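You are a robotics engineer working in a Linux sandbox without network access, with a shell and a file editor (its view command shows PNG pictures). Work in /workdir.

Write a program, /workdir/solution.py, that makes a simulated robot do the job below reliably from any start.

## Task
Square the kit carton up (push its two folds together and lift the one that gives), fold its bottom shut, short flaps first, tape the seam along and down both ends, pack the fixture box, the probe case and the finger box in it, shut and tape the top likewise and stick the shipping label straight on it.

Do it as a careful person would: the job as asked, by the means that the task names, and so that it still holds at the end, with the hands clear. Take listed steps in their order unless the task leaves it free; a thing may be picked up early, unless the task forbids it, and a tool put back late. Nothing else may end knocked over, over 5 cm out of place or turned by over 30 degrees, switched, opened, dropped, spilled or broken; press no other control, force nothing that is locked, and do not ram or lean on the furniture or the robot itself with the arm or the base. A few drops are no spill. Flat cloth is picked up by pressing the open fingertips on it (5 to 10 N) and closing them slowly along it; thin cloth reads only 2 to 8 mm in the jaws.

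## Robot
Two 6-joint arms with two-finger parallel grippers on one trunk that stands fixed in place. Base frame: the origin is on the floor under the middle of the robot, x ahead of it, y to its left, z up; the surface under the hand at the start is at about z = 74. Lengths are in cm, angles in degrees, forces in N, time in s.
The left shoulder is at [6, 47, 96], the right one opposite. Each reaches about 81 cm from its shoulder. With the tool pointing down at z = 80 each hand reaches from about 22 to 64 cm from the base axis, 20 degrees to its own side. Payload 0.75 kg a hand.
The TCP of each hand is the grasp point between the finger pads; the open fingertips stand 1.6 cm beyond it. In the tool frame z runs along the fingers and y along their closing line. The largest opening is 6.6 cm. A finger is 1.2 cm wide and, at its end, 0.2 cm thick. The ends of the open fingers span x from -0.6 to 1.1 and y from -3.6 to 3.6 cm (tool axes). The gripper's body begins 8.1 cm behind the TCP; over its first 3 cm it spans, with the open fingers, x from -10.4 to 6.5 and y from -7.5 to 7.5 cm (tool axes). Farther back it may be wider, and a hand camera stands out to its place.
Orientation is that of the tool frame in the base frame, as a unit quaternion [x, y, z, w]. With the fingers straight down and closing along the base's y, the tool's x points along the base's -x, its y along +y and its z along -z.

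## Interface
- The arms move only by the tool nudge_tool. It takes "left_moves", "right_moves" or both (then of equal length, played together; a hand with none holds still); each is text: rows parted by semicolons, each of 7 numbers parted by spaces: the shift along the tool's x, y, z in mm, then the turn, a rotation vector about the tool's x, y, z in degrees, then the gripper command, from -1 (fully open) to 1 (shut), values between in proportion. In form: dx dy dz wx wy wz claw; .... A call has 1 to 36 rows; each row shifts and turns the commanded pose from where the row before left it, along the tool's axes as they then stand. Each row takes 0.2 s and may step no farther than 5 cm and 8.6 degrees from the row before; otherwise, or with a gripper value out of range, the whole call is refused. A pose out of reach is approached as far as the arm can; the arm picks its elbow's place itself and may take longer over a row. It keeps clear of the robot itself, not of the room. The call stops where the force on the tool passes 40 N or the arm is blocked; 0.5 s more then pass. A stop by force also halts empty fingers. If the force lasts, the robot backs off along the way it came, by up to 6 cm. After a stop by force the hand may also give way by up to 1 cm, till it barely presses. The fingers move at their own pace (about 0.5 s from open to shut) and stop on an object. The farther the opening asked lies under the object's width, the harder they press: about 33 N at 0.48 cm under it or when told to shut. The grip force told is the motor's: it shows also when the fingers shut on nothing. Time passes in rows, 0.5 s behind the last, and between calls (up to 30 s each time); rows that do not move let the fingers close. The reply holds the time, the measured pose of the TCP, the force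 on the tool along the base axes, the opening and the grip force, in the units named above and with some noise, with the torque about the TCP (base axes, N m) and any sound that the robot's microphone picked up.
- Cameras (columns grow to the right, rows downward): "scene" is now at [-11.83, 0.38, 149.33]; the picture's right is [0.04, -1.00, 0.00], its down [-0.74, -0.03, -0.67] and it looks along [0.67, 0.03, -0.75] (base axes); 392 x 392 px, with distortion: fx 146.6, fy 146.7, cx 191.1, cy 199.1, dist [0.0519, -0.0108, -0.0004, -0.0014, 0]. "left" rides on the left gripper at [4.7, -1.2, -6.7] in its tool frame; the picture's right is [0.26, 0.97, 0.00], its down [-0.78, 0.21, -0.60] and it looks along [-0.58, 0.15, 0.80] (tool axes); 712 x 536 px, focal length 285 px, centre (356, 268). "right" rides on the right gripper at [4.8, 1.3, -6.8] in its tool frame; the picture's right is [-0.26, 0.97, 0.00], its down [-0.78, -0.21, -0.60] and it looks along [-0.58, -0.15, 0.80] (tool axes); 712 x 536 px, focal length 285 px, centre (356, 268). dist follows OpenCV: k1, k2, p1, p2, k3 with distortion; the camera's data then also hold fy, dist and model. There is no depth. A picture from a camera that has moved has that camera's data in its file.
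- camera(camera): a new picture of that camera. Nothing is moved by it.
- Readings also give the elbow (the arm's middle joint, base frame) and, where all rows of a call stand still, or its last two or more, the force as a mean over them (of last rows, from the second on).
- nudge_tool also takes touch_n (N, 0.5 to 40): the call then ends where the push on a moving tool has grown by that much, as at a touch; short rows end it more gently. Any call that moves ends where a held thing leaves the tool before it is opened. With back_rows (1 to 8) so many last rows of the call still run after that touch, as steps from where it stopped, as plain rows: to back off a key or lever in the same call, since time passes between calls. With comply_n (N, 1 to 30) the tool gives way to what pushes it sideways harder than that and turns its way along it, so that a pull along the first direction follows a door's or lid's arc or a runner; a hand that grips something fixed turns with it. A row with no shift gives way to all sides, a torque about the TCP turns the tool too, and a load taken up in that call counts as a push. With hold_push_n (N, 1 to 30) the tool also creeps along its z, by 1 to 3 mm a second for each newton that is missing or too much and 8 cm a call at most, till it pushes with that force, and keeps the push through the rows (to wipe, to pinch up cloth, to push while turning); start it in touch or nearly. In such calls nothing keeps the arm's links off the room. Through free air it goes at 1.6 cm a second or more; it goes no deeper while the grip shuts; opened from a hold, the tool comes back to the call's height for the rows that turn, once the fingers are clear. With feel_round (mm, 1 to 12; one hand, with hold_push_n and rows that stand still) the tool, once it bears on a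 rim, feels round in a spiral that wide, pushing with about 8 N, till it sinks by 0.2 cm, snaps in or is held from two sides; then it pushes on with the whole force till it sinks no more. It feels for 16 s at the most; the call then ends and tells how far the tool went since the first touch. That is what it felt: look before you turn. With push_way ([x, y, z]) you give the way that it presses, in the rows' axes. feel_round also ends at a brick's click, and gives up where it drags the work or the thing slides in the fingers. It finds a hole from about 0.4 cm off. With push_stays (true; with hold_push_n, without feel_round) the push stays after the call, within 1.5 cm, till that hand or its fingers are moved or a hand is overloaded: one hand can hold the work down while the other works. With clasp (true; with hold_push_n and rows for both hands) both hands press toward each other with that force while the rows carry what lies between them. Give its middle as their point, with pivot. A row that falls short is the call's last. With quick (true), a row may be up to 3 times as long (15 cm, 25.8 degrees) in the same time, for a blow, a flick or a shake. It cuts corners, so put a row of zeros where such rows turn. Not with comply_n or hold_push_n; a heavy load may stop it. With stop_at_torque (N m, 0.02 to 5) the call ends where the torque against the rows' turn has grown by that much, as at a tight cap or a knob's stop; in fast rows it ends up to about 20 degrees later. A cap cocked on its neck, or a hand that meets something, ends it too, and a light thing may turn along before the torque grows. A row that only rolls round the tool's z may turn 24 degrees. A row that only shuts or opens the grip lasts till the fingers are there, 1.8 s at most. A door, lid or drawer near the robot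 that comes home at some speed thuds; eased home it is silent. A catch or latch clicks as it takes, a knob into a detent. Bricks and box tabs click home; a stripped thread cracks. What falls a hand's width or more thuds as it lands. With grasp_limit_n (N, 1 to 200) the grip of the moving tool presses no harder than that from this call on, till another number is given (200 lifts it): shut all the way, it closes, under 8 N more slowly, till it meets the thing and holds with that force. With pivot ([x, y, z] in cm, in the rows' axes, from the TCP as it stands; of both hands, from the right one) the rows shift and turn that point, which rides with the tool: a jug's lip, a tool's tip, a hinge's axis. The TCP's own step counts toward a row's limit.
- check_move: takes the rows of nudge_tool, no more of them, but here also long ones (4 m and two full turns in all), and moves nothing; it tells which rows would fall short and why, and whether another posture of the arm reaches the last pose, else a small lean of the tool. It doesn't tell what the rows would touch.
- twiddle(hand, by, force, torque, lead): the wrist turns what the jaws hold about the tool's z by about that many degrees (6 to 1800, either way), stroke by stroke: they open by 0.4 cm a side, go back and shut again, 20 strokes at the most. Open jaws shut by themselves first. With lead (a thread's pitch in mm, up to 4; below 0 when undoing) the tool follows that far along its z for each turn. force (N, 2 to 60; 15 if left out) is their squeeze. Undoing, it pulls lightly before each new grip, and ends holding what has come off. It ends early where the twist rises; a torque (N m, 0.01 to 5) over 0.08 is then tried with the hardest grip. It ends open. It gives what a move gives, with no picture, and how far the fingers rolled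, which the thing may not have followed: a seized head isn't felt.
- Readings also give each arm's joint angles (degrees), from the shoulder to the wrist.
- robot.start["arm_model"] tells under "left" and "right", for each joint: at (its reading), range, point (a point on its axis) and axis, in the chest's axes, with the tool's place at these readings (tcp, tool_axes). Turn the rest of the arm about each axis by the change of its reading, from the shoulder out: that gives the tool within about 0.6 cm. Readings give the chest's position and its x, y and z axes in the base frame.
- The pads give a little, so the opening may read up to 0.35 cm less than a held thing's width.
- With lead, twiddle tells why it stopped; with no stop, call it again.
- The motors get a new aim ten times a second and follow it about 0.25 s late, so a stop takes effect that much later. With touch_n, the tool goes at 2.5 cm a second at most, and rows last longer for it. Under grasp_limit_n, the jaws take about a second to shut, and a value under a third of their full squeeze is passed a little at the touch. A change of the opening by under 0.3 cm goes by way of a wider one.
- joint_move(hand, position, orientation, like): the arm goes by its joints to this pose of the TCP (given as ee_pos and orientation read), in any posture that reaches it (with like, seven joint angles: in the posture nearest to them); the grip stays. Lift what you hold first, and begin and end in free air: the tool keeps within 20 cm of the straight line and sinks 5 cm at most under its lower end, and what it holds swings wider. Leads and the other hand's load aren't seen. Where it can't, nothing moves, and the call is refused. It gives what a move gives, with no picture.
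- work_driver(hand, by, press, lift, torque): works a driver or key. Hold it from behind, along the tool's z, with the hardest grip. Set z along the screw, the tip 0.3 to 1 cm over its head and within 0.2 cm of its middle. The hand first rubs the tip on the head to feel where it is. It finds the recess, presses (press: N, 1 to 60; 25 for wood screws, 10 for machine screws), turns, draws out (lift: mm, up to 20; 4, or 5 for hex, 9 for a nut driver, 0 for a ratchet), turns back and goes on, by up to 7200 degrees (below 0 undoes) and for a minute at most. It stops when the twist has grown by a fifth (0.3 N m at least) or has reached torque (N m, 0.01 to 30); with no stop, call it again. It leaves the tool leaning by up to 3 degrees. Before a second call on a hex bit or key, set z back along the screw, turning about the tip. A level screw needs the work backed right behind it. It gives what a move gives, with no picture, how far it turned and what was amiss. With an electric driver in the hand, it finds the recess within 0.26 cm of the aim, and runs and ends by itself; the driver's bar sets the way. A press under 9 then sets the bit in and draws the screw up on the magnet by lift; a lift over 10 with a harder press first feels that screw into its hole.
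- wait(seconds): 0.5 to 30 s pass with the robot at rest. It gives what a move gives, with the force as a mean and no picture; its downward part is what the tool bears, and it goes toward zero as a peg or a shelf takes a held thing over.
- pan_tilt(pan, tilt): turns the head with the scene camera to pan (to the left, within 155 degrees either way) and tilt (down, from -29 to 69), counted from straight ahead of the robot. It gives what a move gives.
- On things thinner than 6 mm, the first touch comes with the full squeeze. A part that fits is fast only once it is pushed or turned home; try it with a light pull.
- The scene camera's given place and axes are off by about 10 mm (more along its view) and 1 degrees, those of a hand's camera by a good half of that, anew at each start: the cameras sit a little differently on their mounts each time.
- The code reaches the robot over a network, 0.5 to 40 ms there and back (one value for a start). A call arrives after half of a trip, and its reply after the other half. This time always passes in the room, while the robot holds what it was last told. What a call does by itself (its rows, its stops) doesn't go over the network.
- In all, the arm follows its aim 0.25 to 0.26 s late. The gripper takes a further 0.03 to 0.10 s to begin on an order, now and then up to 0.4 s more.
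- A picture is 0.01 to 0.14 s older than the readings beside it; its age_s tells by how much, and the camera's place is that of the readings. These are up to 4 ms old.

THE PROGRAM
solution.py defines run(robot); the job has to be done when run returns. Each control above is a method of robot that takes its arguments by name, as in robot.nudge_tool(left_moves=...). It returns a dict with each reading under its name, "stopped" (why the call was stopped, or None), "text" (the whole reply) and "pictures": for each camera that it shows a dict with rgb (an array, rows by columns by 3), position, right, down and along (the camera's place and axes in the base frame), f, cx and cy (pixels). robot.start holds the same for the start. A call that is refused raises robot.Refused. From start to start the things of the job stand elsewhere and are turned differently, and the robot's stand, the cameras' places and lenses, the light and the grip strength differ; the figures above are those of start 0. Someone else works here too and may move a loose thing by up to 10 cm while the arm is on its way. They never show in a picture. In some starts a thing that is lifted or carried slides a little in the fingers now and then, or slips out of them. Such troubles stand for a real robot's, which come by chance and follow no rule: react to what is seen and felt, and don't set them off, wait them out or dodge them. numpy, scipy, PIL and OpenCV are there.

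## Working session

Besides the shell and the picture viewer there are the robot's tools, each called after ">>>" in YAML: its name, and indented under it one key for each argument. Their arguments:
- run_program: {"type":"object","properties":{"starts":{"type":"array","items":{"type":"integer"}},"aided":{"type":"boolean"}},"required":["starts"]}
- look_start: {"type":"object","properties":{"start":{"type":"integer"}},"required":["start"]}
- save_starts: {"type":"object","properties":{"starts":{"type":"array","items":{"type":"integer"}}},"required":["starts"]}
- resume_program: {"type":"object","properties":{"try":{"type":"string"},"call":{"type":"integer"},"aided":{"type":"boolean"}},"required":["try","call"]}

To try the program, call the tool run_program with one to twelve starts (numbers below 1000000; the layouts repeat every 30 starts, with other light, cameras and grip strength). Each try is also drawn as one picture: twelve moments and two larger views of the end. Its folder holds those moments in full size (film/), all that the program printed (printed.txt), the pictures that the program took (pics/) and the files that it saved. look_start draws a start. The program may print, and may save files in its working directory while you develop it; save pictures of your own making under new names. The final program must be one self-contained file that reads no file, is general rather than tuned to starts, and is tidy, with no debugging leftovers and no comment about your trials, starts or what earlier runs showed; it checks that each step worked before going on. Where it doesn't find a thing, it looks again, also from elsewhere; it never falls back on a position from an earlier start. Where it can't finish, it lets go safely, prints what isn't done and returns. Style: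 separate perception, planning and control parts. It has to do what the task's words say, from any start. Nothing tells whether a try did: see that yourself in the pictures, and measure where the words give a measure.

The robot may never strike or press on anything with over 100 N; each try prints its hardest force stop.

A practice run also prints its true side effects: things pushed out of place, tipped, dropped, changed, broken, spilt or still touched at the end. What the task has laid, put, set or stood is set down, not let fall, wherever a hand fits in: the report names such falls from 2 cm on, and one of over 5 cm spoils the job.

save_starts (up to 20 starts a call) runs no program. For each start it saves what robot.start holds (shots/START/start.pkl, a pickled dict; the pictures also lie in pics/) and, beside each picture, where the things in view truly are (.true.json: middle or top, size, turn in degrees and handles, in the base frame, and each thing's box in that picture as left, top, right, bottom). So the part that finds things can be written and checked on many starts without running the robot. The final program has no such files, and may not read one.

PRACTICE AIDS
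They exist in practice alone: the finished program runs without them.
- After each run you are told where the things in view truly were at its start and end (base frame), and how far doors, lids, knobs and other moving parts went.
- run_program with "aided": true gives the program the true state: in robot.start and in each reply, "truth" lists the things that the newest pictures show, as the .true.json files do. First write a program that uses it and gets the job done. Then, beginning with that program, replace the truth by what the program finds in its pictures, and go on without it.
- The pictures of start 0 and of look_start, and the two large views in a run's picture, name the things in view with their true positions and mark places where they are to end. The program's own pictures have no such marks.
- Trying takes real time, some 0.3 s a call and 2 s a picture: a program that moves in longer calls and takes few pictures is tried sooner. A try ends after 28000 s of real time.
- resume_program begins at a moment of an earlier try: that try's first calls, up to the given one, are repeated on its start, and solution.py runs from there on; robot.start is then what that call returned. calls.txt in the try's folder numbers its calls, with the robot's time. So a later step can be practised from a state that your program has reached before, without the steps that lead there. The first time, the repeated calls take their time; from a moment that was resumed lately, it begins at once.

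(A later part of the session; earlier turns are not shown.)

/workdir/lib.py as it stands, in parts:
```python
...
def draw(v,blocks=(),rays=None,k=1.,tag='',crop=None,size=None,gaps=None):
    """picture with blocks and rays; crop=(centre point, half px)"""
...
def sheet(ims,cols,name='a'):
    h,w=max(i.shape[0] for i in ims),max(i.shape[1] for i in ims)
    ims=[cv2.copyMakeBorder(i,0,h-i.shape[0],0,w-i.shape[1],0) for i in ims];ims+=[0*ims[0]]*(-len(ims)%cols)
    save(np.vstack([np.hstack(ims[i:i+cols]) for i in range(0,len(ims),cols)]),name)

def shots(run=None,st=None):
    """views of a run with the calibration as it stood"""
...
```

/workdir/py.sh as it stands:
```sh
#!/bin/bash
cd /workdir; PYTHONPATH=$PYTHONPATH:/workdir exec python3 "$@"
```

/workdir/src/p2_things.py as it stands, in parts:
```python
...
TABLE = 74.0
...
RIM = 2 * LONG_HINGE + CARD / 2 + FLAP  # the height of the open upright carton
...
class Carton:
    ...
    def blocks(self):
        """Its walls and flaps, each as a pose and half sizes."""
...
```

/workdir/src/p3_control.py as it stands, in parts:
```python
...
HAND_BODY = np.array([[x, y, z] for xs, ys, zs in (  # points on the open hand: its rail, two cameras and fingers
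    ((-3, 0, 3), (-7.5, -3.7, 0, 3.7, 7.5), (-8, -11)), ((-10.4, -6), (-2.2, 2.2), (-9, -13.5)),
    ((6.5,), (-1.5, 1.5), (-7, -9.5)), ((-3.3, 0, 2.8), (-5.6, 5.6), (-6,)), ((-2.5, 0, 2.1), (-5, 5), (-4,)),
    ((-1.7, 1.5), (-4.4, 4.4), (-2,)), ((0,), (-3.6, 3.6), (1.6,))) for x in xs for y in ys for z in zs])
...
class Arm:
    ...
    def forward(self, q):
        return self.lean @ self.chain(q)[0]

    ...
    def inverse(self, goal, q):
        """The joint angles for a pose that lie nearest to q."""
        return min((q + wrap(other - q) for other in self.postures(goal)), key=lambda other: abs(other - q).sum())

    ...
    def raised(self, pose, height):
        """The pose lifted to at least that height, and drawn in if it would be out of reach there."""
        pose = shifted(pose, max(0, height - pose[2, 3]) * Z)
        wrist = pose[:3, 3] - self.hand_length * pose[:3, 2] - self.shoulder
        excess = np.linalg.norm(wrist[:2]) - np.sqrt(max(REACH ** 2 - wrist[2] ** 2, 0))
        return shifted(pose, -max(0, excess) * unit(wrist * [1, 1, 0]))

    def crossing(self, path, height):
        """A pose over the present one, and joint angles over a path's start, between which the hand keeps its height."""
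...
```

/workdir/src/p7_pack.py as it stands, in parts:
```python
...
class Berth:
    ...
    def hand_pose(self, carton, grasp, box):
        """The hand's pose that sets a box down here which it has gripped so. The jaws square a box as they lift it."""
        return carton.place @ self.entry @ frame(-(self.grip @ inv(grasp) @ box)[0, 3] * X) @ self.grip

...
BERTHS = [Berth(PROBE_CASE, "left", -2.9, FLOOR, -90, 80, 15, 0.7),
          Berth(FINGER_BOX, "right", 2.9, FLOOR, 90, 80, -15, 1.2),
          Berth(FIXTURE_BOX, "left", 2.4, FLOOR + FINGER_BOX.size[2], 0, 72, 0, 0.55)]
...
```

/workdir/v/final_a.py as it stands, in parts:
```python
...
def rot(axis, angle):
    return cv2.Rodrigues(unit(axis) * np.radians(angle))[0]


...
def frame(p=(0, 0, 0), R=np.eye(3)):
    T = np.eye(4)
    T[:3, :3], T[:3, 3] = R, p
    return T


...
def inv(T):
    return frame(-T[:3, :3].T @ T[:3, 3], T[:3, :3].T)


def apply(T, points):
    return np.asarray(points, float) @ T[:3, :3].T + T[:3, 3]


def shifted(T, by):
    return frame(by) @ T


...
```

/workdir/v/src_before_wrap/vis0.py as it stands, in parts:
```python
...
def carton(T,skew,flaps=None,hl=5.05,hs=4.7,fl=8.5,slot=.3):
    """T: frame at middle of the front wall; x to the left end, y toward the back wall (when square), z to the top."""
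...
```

View /workdir/v/a.png

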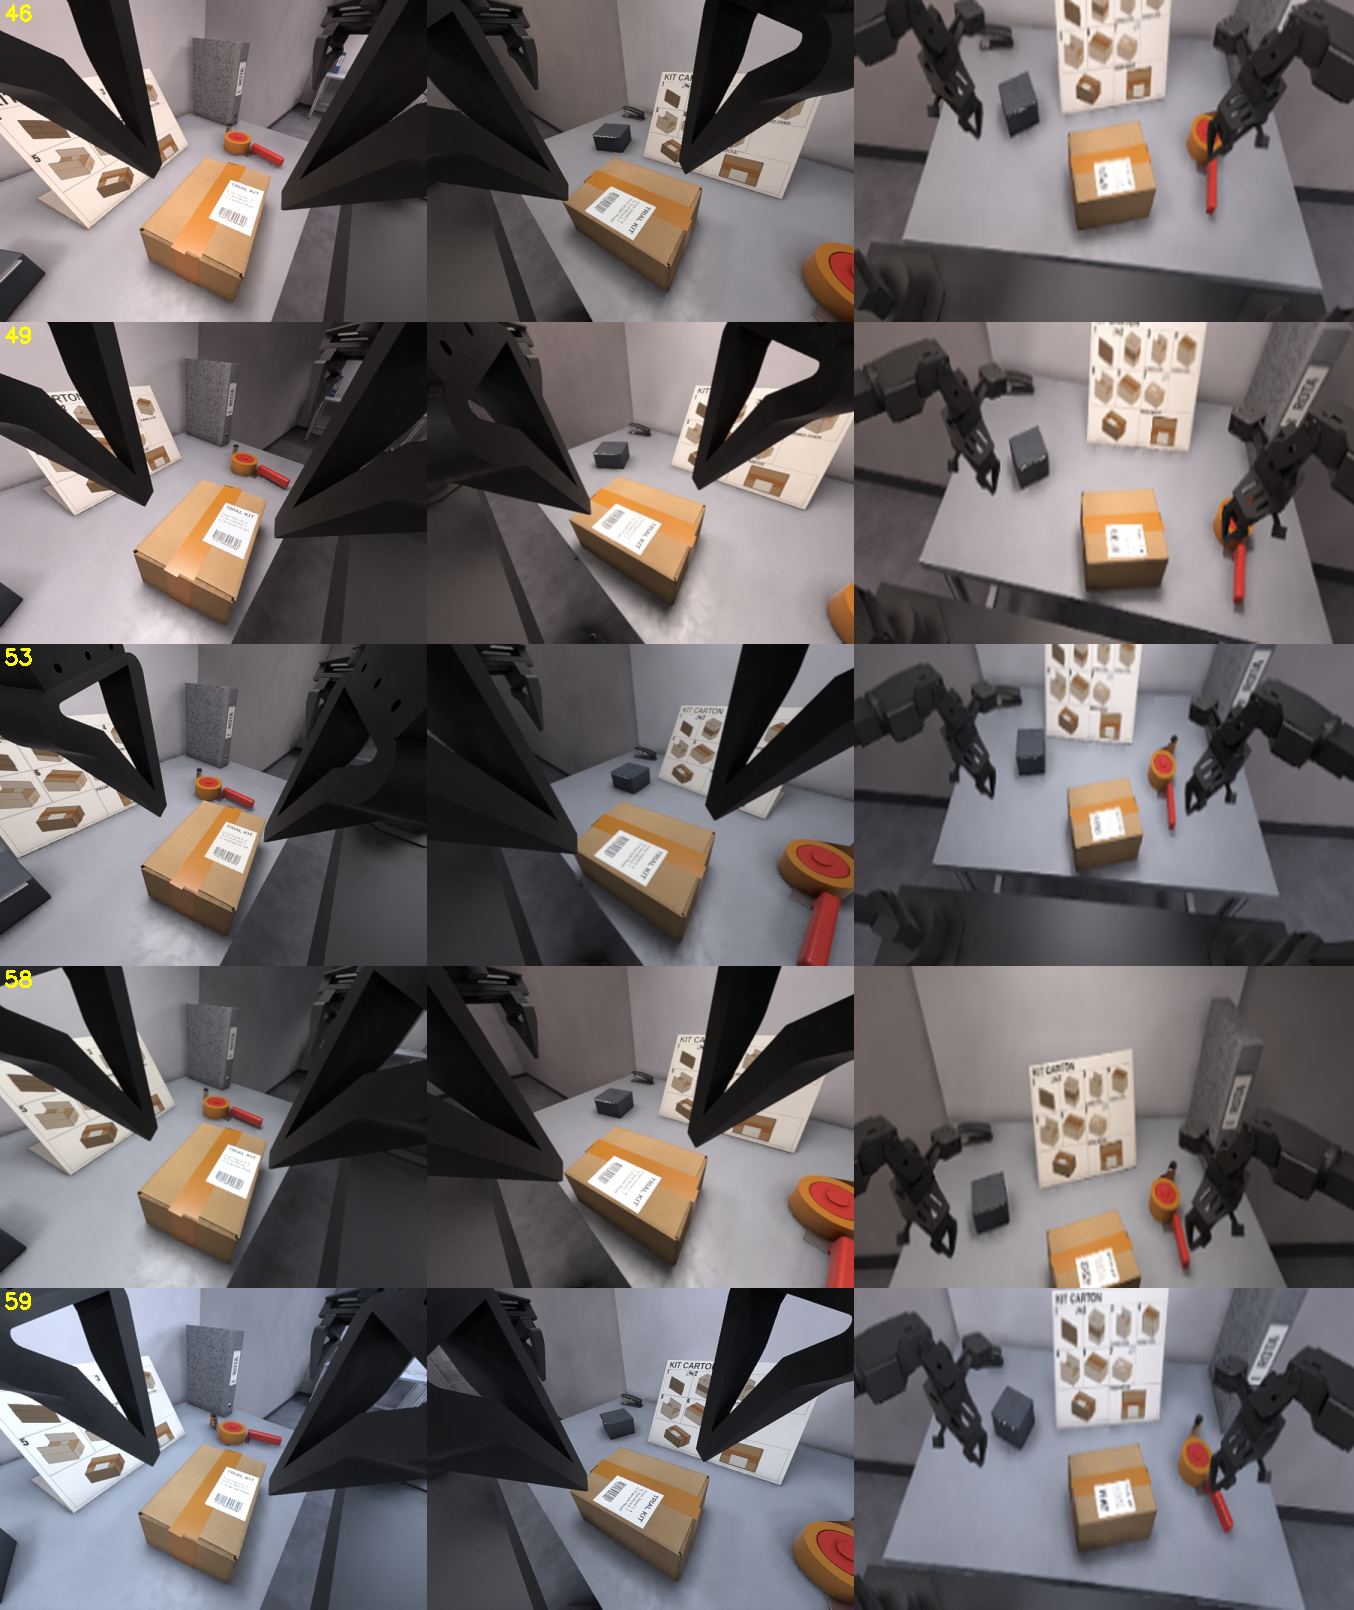

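```bash
cd /workdir; awk '$1>=385 && $1<=402' runs/091_start1/calls.txt | tr '\n' ' '; cat > t.py <<'E'
from lib import *
def sdist(P,blocks):
    d=np.full(len(P),99.)
    for T,h in blocks:
        q=abs(apply(inv(T),P))-h;d=np.minimum(d,np.linalg.norm(np.maximum(q,0),axis=1)+np.minimum(q.max(1),0))
    return d
V=shots('runs/091_start1');v=[v for v in V if v.n==412][0];a=v.camera.arm;c=v.carton;b=BERTHS[0]
q=a.angles;H=a.forward(q);print(q,H);grasp=shifted(H,-9*Z);pose=frame([60.1,18.6,75.4],rot(Z,68))
a.goal=shifted(grasp,5*Z);a.goal_angles=a.inverse(a.goal,q);down=b.hand_pose(c,grasp,pose)
up,end=a.crossing([a.raised(down,TABLE+RIM+5.5),down],TABLE+RIM+5.5);s=a.inverse(up,a.goal_angles);print(a.goal_angles,up[:3,3],s,end)
box=apply(inv(b.grip),[[x*5.25,y*2.1,z*1.4] for x in (-1,0,1) for y in (-1,1) for z in (-1,1)])
for q in np.linspace(s,end,13):
    T=a.forward(q);print(q.round(),T[:3,3],'hand z %.1f d %.1f box z %.1f d %.1f'%(apply(T,HAND_BODY)[:,2].min(),sdist(apply(T,HAND_BODY),c.blocks()).min(),apply(T,box)[:,2].min(),sdist(apply(T,box),c.blocks()).min()))
ims=[draw(v,v.carton.blocks(),crop=([35,0,80],70),size=420,tag=v.n) for v in V if v.n in (425,461)]
sheet(ims,2)
E
./py.sh t.py
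```

```text
385 678.9 s camera 386 680.7 s nudge_tool 387 683.2 s nudge_tool 388 684.1 s nudge_tool 389 685.1 s nudge_tool 390 686.0 s nudge_tool 391 686.9 s nudge_tool 392 687.8 s nudge_tool 393 687.9 s camera 394 691.5 s nudge_tool 395 692.2 s nudge_tool 396 693.1 s nudge_tool 397 694.0 s nudge_tool 398 695.0 s nudge_tool 399 695.0 s camera 400 696.2 s nudge_tool 401 700.1 s nudge_tool 402 701.7 s nudge_tool [ 31.51  58.56  34.19 -11.39  80.73 101.06] [[-0.35 -0.92  0.19 59.93]
 [-0.92  0.38  0.11 18.46]
 [-0.17 -0.14 -0.98 85.41]
 [ 0.    0.    0.    1.  ]]
[ 31.5   60.39  38.26 -11.69  74.96 102.32] [56.16 20.77 98.31] [ 31.56  41.73  41.38 -11.29  90.2   99.27] [ 53.5   42.32  41.38  17.75  97.75 -36.9 ]
[ 32.  42.  41. -11.  90.  99.] [56.17 20.78 98.32] hand z 96.2 d 12.9 box z 95.7 d 9.4
[33. 42. 41. -9. 91. 88.] [54.68 18.61 98.11] hand z 96.2 d 12.2 box z 95.4 d 7.4
[35. 42. 41. -6. 91. 77.] [53.1  16.51 97.93] hand z 96.1 d 9.5 box z 95.2 d 4.7
[37. 42. 41. -4. 92. 65.] [51.43 14.47 97.8 ] hand z 96.1 d 6.5 box z 94.9 d 3.6
[39. 42. 41. -2. 93. 54.] [49.68 12.52 97.71] hand z 96.0 d 4.2 box z 94.6 d 3.6
[41. 42. 41.  1. 93. 43.] [47.84 10.64 97.65] hand z 95.9 d 3.6 box z 94.4 d 2.8
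[43. 42. 41.  3. 94. 31.] [45.93  8.85 97.63] hand z 95.8 d 4.4 box z 94.2 d 2.8
[44. 42. 41.  6. 95. 20.] [43.95  7.16 97.65] hand z 95.7 d 3.3 box z 94.1 d 1.7
[46. 42. 41.  8. 95.  8.] [41.9   5.56 97.71] hand z 95.6 d 3.3 box z 94.1 d 2.0
[48. 42. 41. 10. 96. -3.] [39.79  4.05 97.81] hand z 95.6 d 4.5 box z 94.3 d 3.4
[ 50.  42.  41.  13.  96. -14.] [37.62  2.65 97.94] hand z 95.6 d 6.3 box z 94.5 d 3.6
[ 52.  42.  41.  15.  97. -26.] [35.41  1.35 98.11] hand z 95.7 d 7.1 box z 94.9 d 4.2
[ 53.  42.  41.  18.  98. -37.] [33.16  0.16 98.32] hand z 95.9 d 5.9 box z 95.5 d 5.4
```

View /workdir/v/a.png

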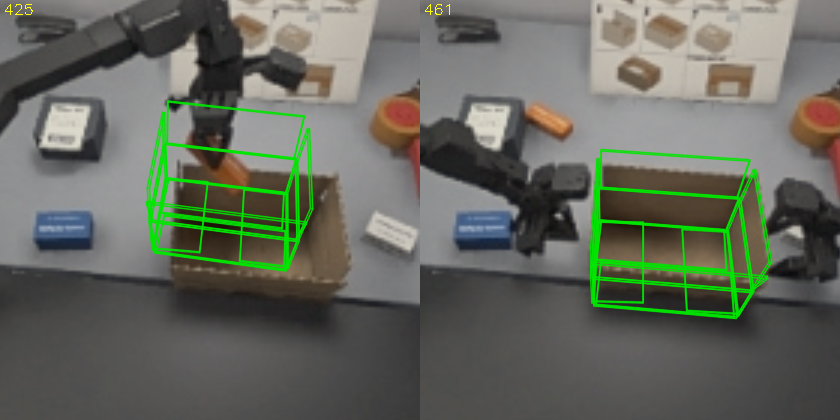

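```bash
cd /workdir; wc -l src/*.py; grep -n "def set_box_down" -A95 src/p7_pack.py
```

```text
   110 src/base0.py
   132 src/base1.py
   169 src/dev.py
   128 src/dev_old.py
    25 src/e1.py
    19 src/e10.py
     9 src/e11.py
    20 src/e12.py
    22 src/e13.py
    46 src/e14.py
    25 src/e15.py
    25 src/e16.py
    21 src/e17.py
    26 src/e18.py
    19 src/e19.py
    11 src/e2.py
    12 src/e20.py
    23 src/e21.py
    18 src/e22.py
    27 src/e23.py
     9 src/e24.py
    15 src/e25.py
    18 src/e26.py
    15 src/e27.py
    16 src/e28.py
    17 src/e29.py
    22 src/e3.py
    24 src/e30.py
    25 src/e4.py
    14 src/e5.py
    18 src/e6.py
    17 src/e7.py
    14 src/e8.py
    19 src/e9.py
    11 src/p0_head.py
    94 src/p1_geometry.py
   163 src/p2_things.py
   300 src/p3_control.py
   204 src/p4a_camera.py
   134 src/p4b_find.py
   188 src/p5_carton.py
   148 src/p6_tape.py
   189 src/p7_pack.py
   372 src/p8_job.py
    43 src/vis0.py
  2976 total
125:def set_box_down(m, berth, down, ready=lambda: None):
126-    """Carries the box in the hand over the carton's rim, sets it down with the hand at a pose, and lets it go."""
127-    arm = m.arms[berth.hand]
128-    m.go(arm, shifted(arm.goal, 3 * Z), step=1.5)
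129-    m.travel(RIM + 5.5, **{arm.name: [arm.raised(down, TABLE + RIM + 5.5), down]})
130-    ready()
131-    m.go(arm, shifted(down, 2.5 * Z), step=2)
132-    m.settle(arm)
133-    m.go(arm, down, step=0.5, rest=1)
134-    if arm.width < 1:
135-        raise Failure(f"the {berth.box.name} has slipped out")
136-    m.grip(arm, arm.width + 1)
137-    m.go(arm, down @ frame(-4 * Z), step=1)
138-
139-
140-def label_pinch(label, back=0.0, up=0.0):
141-    """The hand's pose at the label's free end, the jaws over and under it."""
142-    return label @ tip_at([1.2 - LABEL.size[0] / 2 - back, 0, up], pointing(0, 22, -90))
143-
144-
145-def pinch_label(m, label):
146-    arm = m.left
147-    m.set_opening(arm, 2.5)
148-    m.travel(12, left=[label_pinch(label, 5, 1), label_pinch(label)])
149-    m.go(arm, label_pinch(label, 2.5), step=1)
150-    m.settle(arm, within=0.1)
151-    m.go(arm, label_pinch(label), step=0.7)
152-    m.settle(arm)
153-    m.grip(arm, 0)
154-
155-
156-def peel_label(m, label):
157-    m.go(m.left, [label_pinch(label, *way) for way in ((1.4, 0.3), (3.4, 1), (6.4, 2), (10.4, 3), (12.4, 8))], step=0.7)
158-
159-
160-def lay_label(m, carton, ready):
161-    """Lowers the label's hanging end on the near flap, lays the rest down and draws the finger out from under it."""
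162-    def at(y, z):
163-        return carton.place @ tip_at([LABEL_OFFSET, y, carton.lid + z], pointing(-90, 22, -90))
164-    arm = m.left
165-    m.travel(carton.lid + 12, left=[at(2.5, 8), at(4.2, 0.6)])
166-    ready()
167-    m.go(arm, at(2.5, 6.5), step=1)
168-    m.settle(arm, within=0.1)
169-    m.go(arm, [at(2.6, 5.1), at(3.3, 3.9), at(3.9, 2.1), at(4.2, 0.6)], step=0.5)
170-    m.grip(arm, 1.0)
171-    m.go(arm, [at(5.2, 1), at(6.5, 1), at(8, 1.1), at(10, 3)], step=0.4)
172-    m.go(arm, [at(12, 8), at(12, 12) @ frame(R=rot(Z, 80))], step=1.5)
173-
174-
175-def rub_label(m, carton, label):
176-    """The left hand holds the carton while the right one strokes the label from its middle to both ends."""
177-    def finger(x, up=0.0):
178-        point = [*apply(label, [x, 0, 0])[:2], TABLE + carton.lid + up]
179-        return tip_at(point, carton.place[:3, :3] @ pointing(90, 70), HEEL), -6 * Z * (up == 0)
180-    hold = carton.place @ tip_at([5.5, 9, carton.lid], pointing(-110, 45), HEEL)
181-    m.set_opening(m.left, 0)
182-    m.set_opening(m.right, 3.5)
183-    m.travel(carton.lid + 10, left=[shifted(hold, 3 * Z), hold], right=[finger(0, 3), finger(5), finger(-5)])
184-    m.go(m.left, (hold, -14 * Z), step=0.6)
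185-    for end in (5.2, -5.2):
186-        m.go(m.right, [finger(0, 1.5), finger(0), finger(end), finger(end, 1.5)], step=0.6)
187-    m.move(shifted(hold, 5 * Z), finger(-5, 5), step=1.5)
188-
189-
```

```bash
cd /workdir; grep -n "def confirm_carton" -B2 -A110 src/p8_job.py
```

```text
76-        raise Failure("the carton doesn't look as it should")
77-
78:    def confirm_carton(self):
79-        """Makes sure, with the hands about to touch it, that the carton hasn't been moved."""
80-        seen, share = fit_carton([self.sight.view("scene")], [self.carton], 14)
81-        if share > 0.7 and distance(seen.place, self.carton.place)[0] > 2:
82-            self.carton = seen
83-            raise Failure("the carton has been moved")
84-
85-    def confirm(self, arm, thing, pose):
86-        """Makes sure, with the hand about to take it, that a thing hasn't been moved, unless it was found there twice."""
87-        if thing in self.doubted and agree(thing, self.doubted.pop(thing), pose, 1):
88-            return
89-        view = self.sight.view(arm.name)
90-        here, around = (search(view, thing, pose, [span, span, 0, 0, 0, 3 * span], coloured=0.15)[1] for span in (0.7, 4))
91-        if here < max(0.25, around - 0.06):
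92-            self.doubted[thing] = pose
93-            raise Failure(f"the {thing.name} has been moved")
94-
95-    def look_inside(self, hand, box, level):
96-        """The pose of a box that lies in the carton, as that hand sees it or else the other, or None."""
97-        middle = apply(self.carton.place, [0, 0, level])
98-        for name in sorted(HANDS, key=lambda name: name != hand):
99-            arm = self.m.arms[name]
100-            self.go_home([other for other in HANDS if other != name])
101-            self.m.set_opening(arm, OPEN_WIDTH)
102-            axes = pointing(heading_of(middle - arm.shoulder), 100)
103-            self.m.travel(RIM + 6, **{name: self.sight.viewpoint(arm, middle, axes, 38 - level)})
104-            pose, score = find_inside(self.sight.view(name), box, self.carton, level)
105-            if name != hand:
106-                self.go_home([name])
107-            if score > SEEN:
108-                return pose
109-        return None
110-
111-    def surroundings(self, things):
112-        """The blocks that the robot's deck and those of the things that the head sees take up."""
113-        view = self.sight.view("scene")
114-        found = [(thing, *find_thing(view, thing, [45, 0, thing.height], (24, 52), self.carton.spares)) for thing in things]
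115-        return [DECK] + [(pose @ frame(middle), halves) for thing, pose, score in found if score > SEEN
116-                         for middle, halves in thing.blocks]
117-
118-    def lookouts(self, arm):
119-        """Views of a hand's side of the table: from the head, and then from the hand as it sweeps over it."""
120-        self.go_home([arm.name])
121-        yield self.sight.view("scene")
122-        for x, y in ((42, 30), (54, 24), (54, 42), (34, 42), (34, 18), (54, 8)):
123-            target = np.array([x, arm.side * y, TABLE])
124-            axes = pointing(heading_of(target - arm.shoulder), 80)
125-            self.m.travel(SAFE_HEIGHT, **{arm.name: self.sight.viewpoint(arm, target, axes, 40)})
126-            yield self.sight.view(arm.name)
127-
128-    def approach(self, arm, thing, axes_for, away):
129-        """Finds a thing outside the carton and looks at it from near by until two looks agree. Gives its pose."""
130-        for view in self.lookouts(arm):
131-            pose, score = find_thing(view, thing, [43, 26 * arm.side, thing.height], (21, 30), self.carton.spares)
132-            for _ in range(3 if score > SEEN else 0):
133-                self.m.travel(RIM + 6, **{arm.name: self.sight.viewpoint(arm, pose[:3, 3], axes_for(pose), away)})
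134-                seen, score = find_thing(self.sight.view(arm.name), thing, pose[:3, 3], (11, 11), self.carton.spares)
135-                if score > SEEN / 2 and agree(thing, seen, pose, 1.5):
136-                    return seen
137-                if score < SEEN:
138-                    break
139-                pose = seen
140-        raise Failure(f"the {thing.name} isn't to be found")
141-
142-    # Steps
143-
144-    def survey(self):
145-        """Finds the flat carton, and calibrates arms and cameras on it."""
146-        m = self.m
147-        for arm in m.arms.values():
148-            m.jump(arm, arm.angles)
149-        m.move(m.left.swing_to(HOME), m.right.swing_to(HOME))
150-        for pan, tilt in ((0, 56), (15, 48), (-15, 48), (0, 48)):
151-            views = [self.sight.view("scene")]
152-            flat = find_flat_carton(views[0])
153-            if flat:
154-                break
155-            m.call("pan_tilt", pan=pan, tilt=tilt)
156-        else:
157-            raise Failure("no flat carton is to be seen")
158-        for arm in m.arms.values():
159-            for posture in SURVEY[arm.name]:
160-                m.go(arm, arm.swing_to(np.array(posture, float)), rest=2)
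161-                views.append(self.sight.view(arm.name))
162-            m.go(arm, arm.swing_to(HOME))
163-        carton, shares = calibrate(views + [self.sight.view("scene")], flat)
164-        for arm in m.arms.values():
165-            m.jump(arm, arm.angles)
166-        if len(shares) < 12 or min(shares[0], shares[-1], np.percentile(shares, 15)) < 0.6:
167-            raise Failure("the views of the flat carton don't agree")
168-        self.carton = carton
169-
170-    def square(self):
171-        if self.carton.shear < 76:
172-            square_up(self.m, self.carton, self.confirm_carton)
173-            self.carton = lock_square(self.m)
174-            self.locate_carton(others=self.carton.variants())
175-        if self.carton.shear < 76:
176-            raise Failure("the carton hasn't stayed square")
177-
178-    def turn_to(self, turns):
179-        while self.carton.turns < turns:
180-            if self.carton.turns == LYING:
181-                self.square()
182-            before = self.carton
183-            self.carton = carry(self.m, before, TURNING_PLACES[before.turns + 1], 1, self.confirm_carton)
184-            self.locate_carton(others=[before])
185-            if self.carton.turns == before.turns:
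186-                raise Failure("the carton hasn't turned")
187-
188-    def set_at(self, place, within):
```

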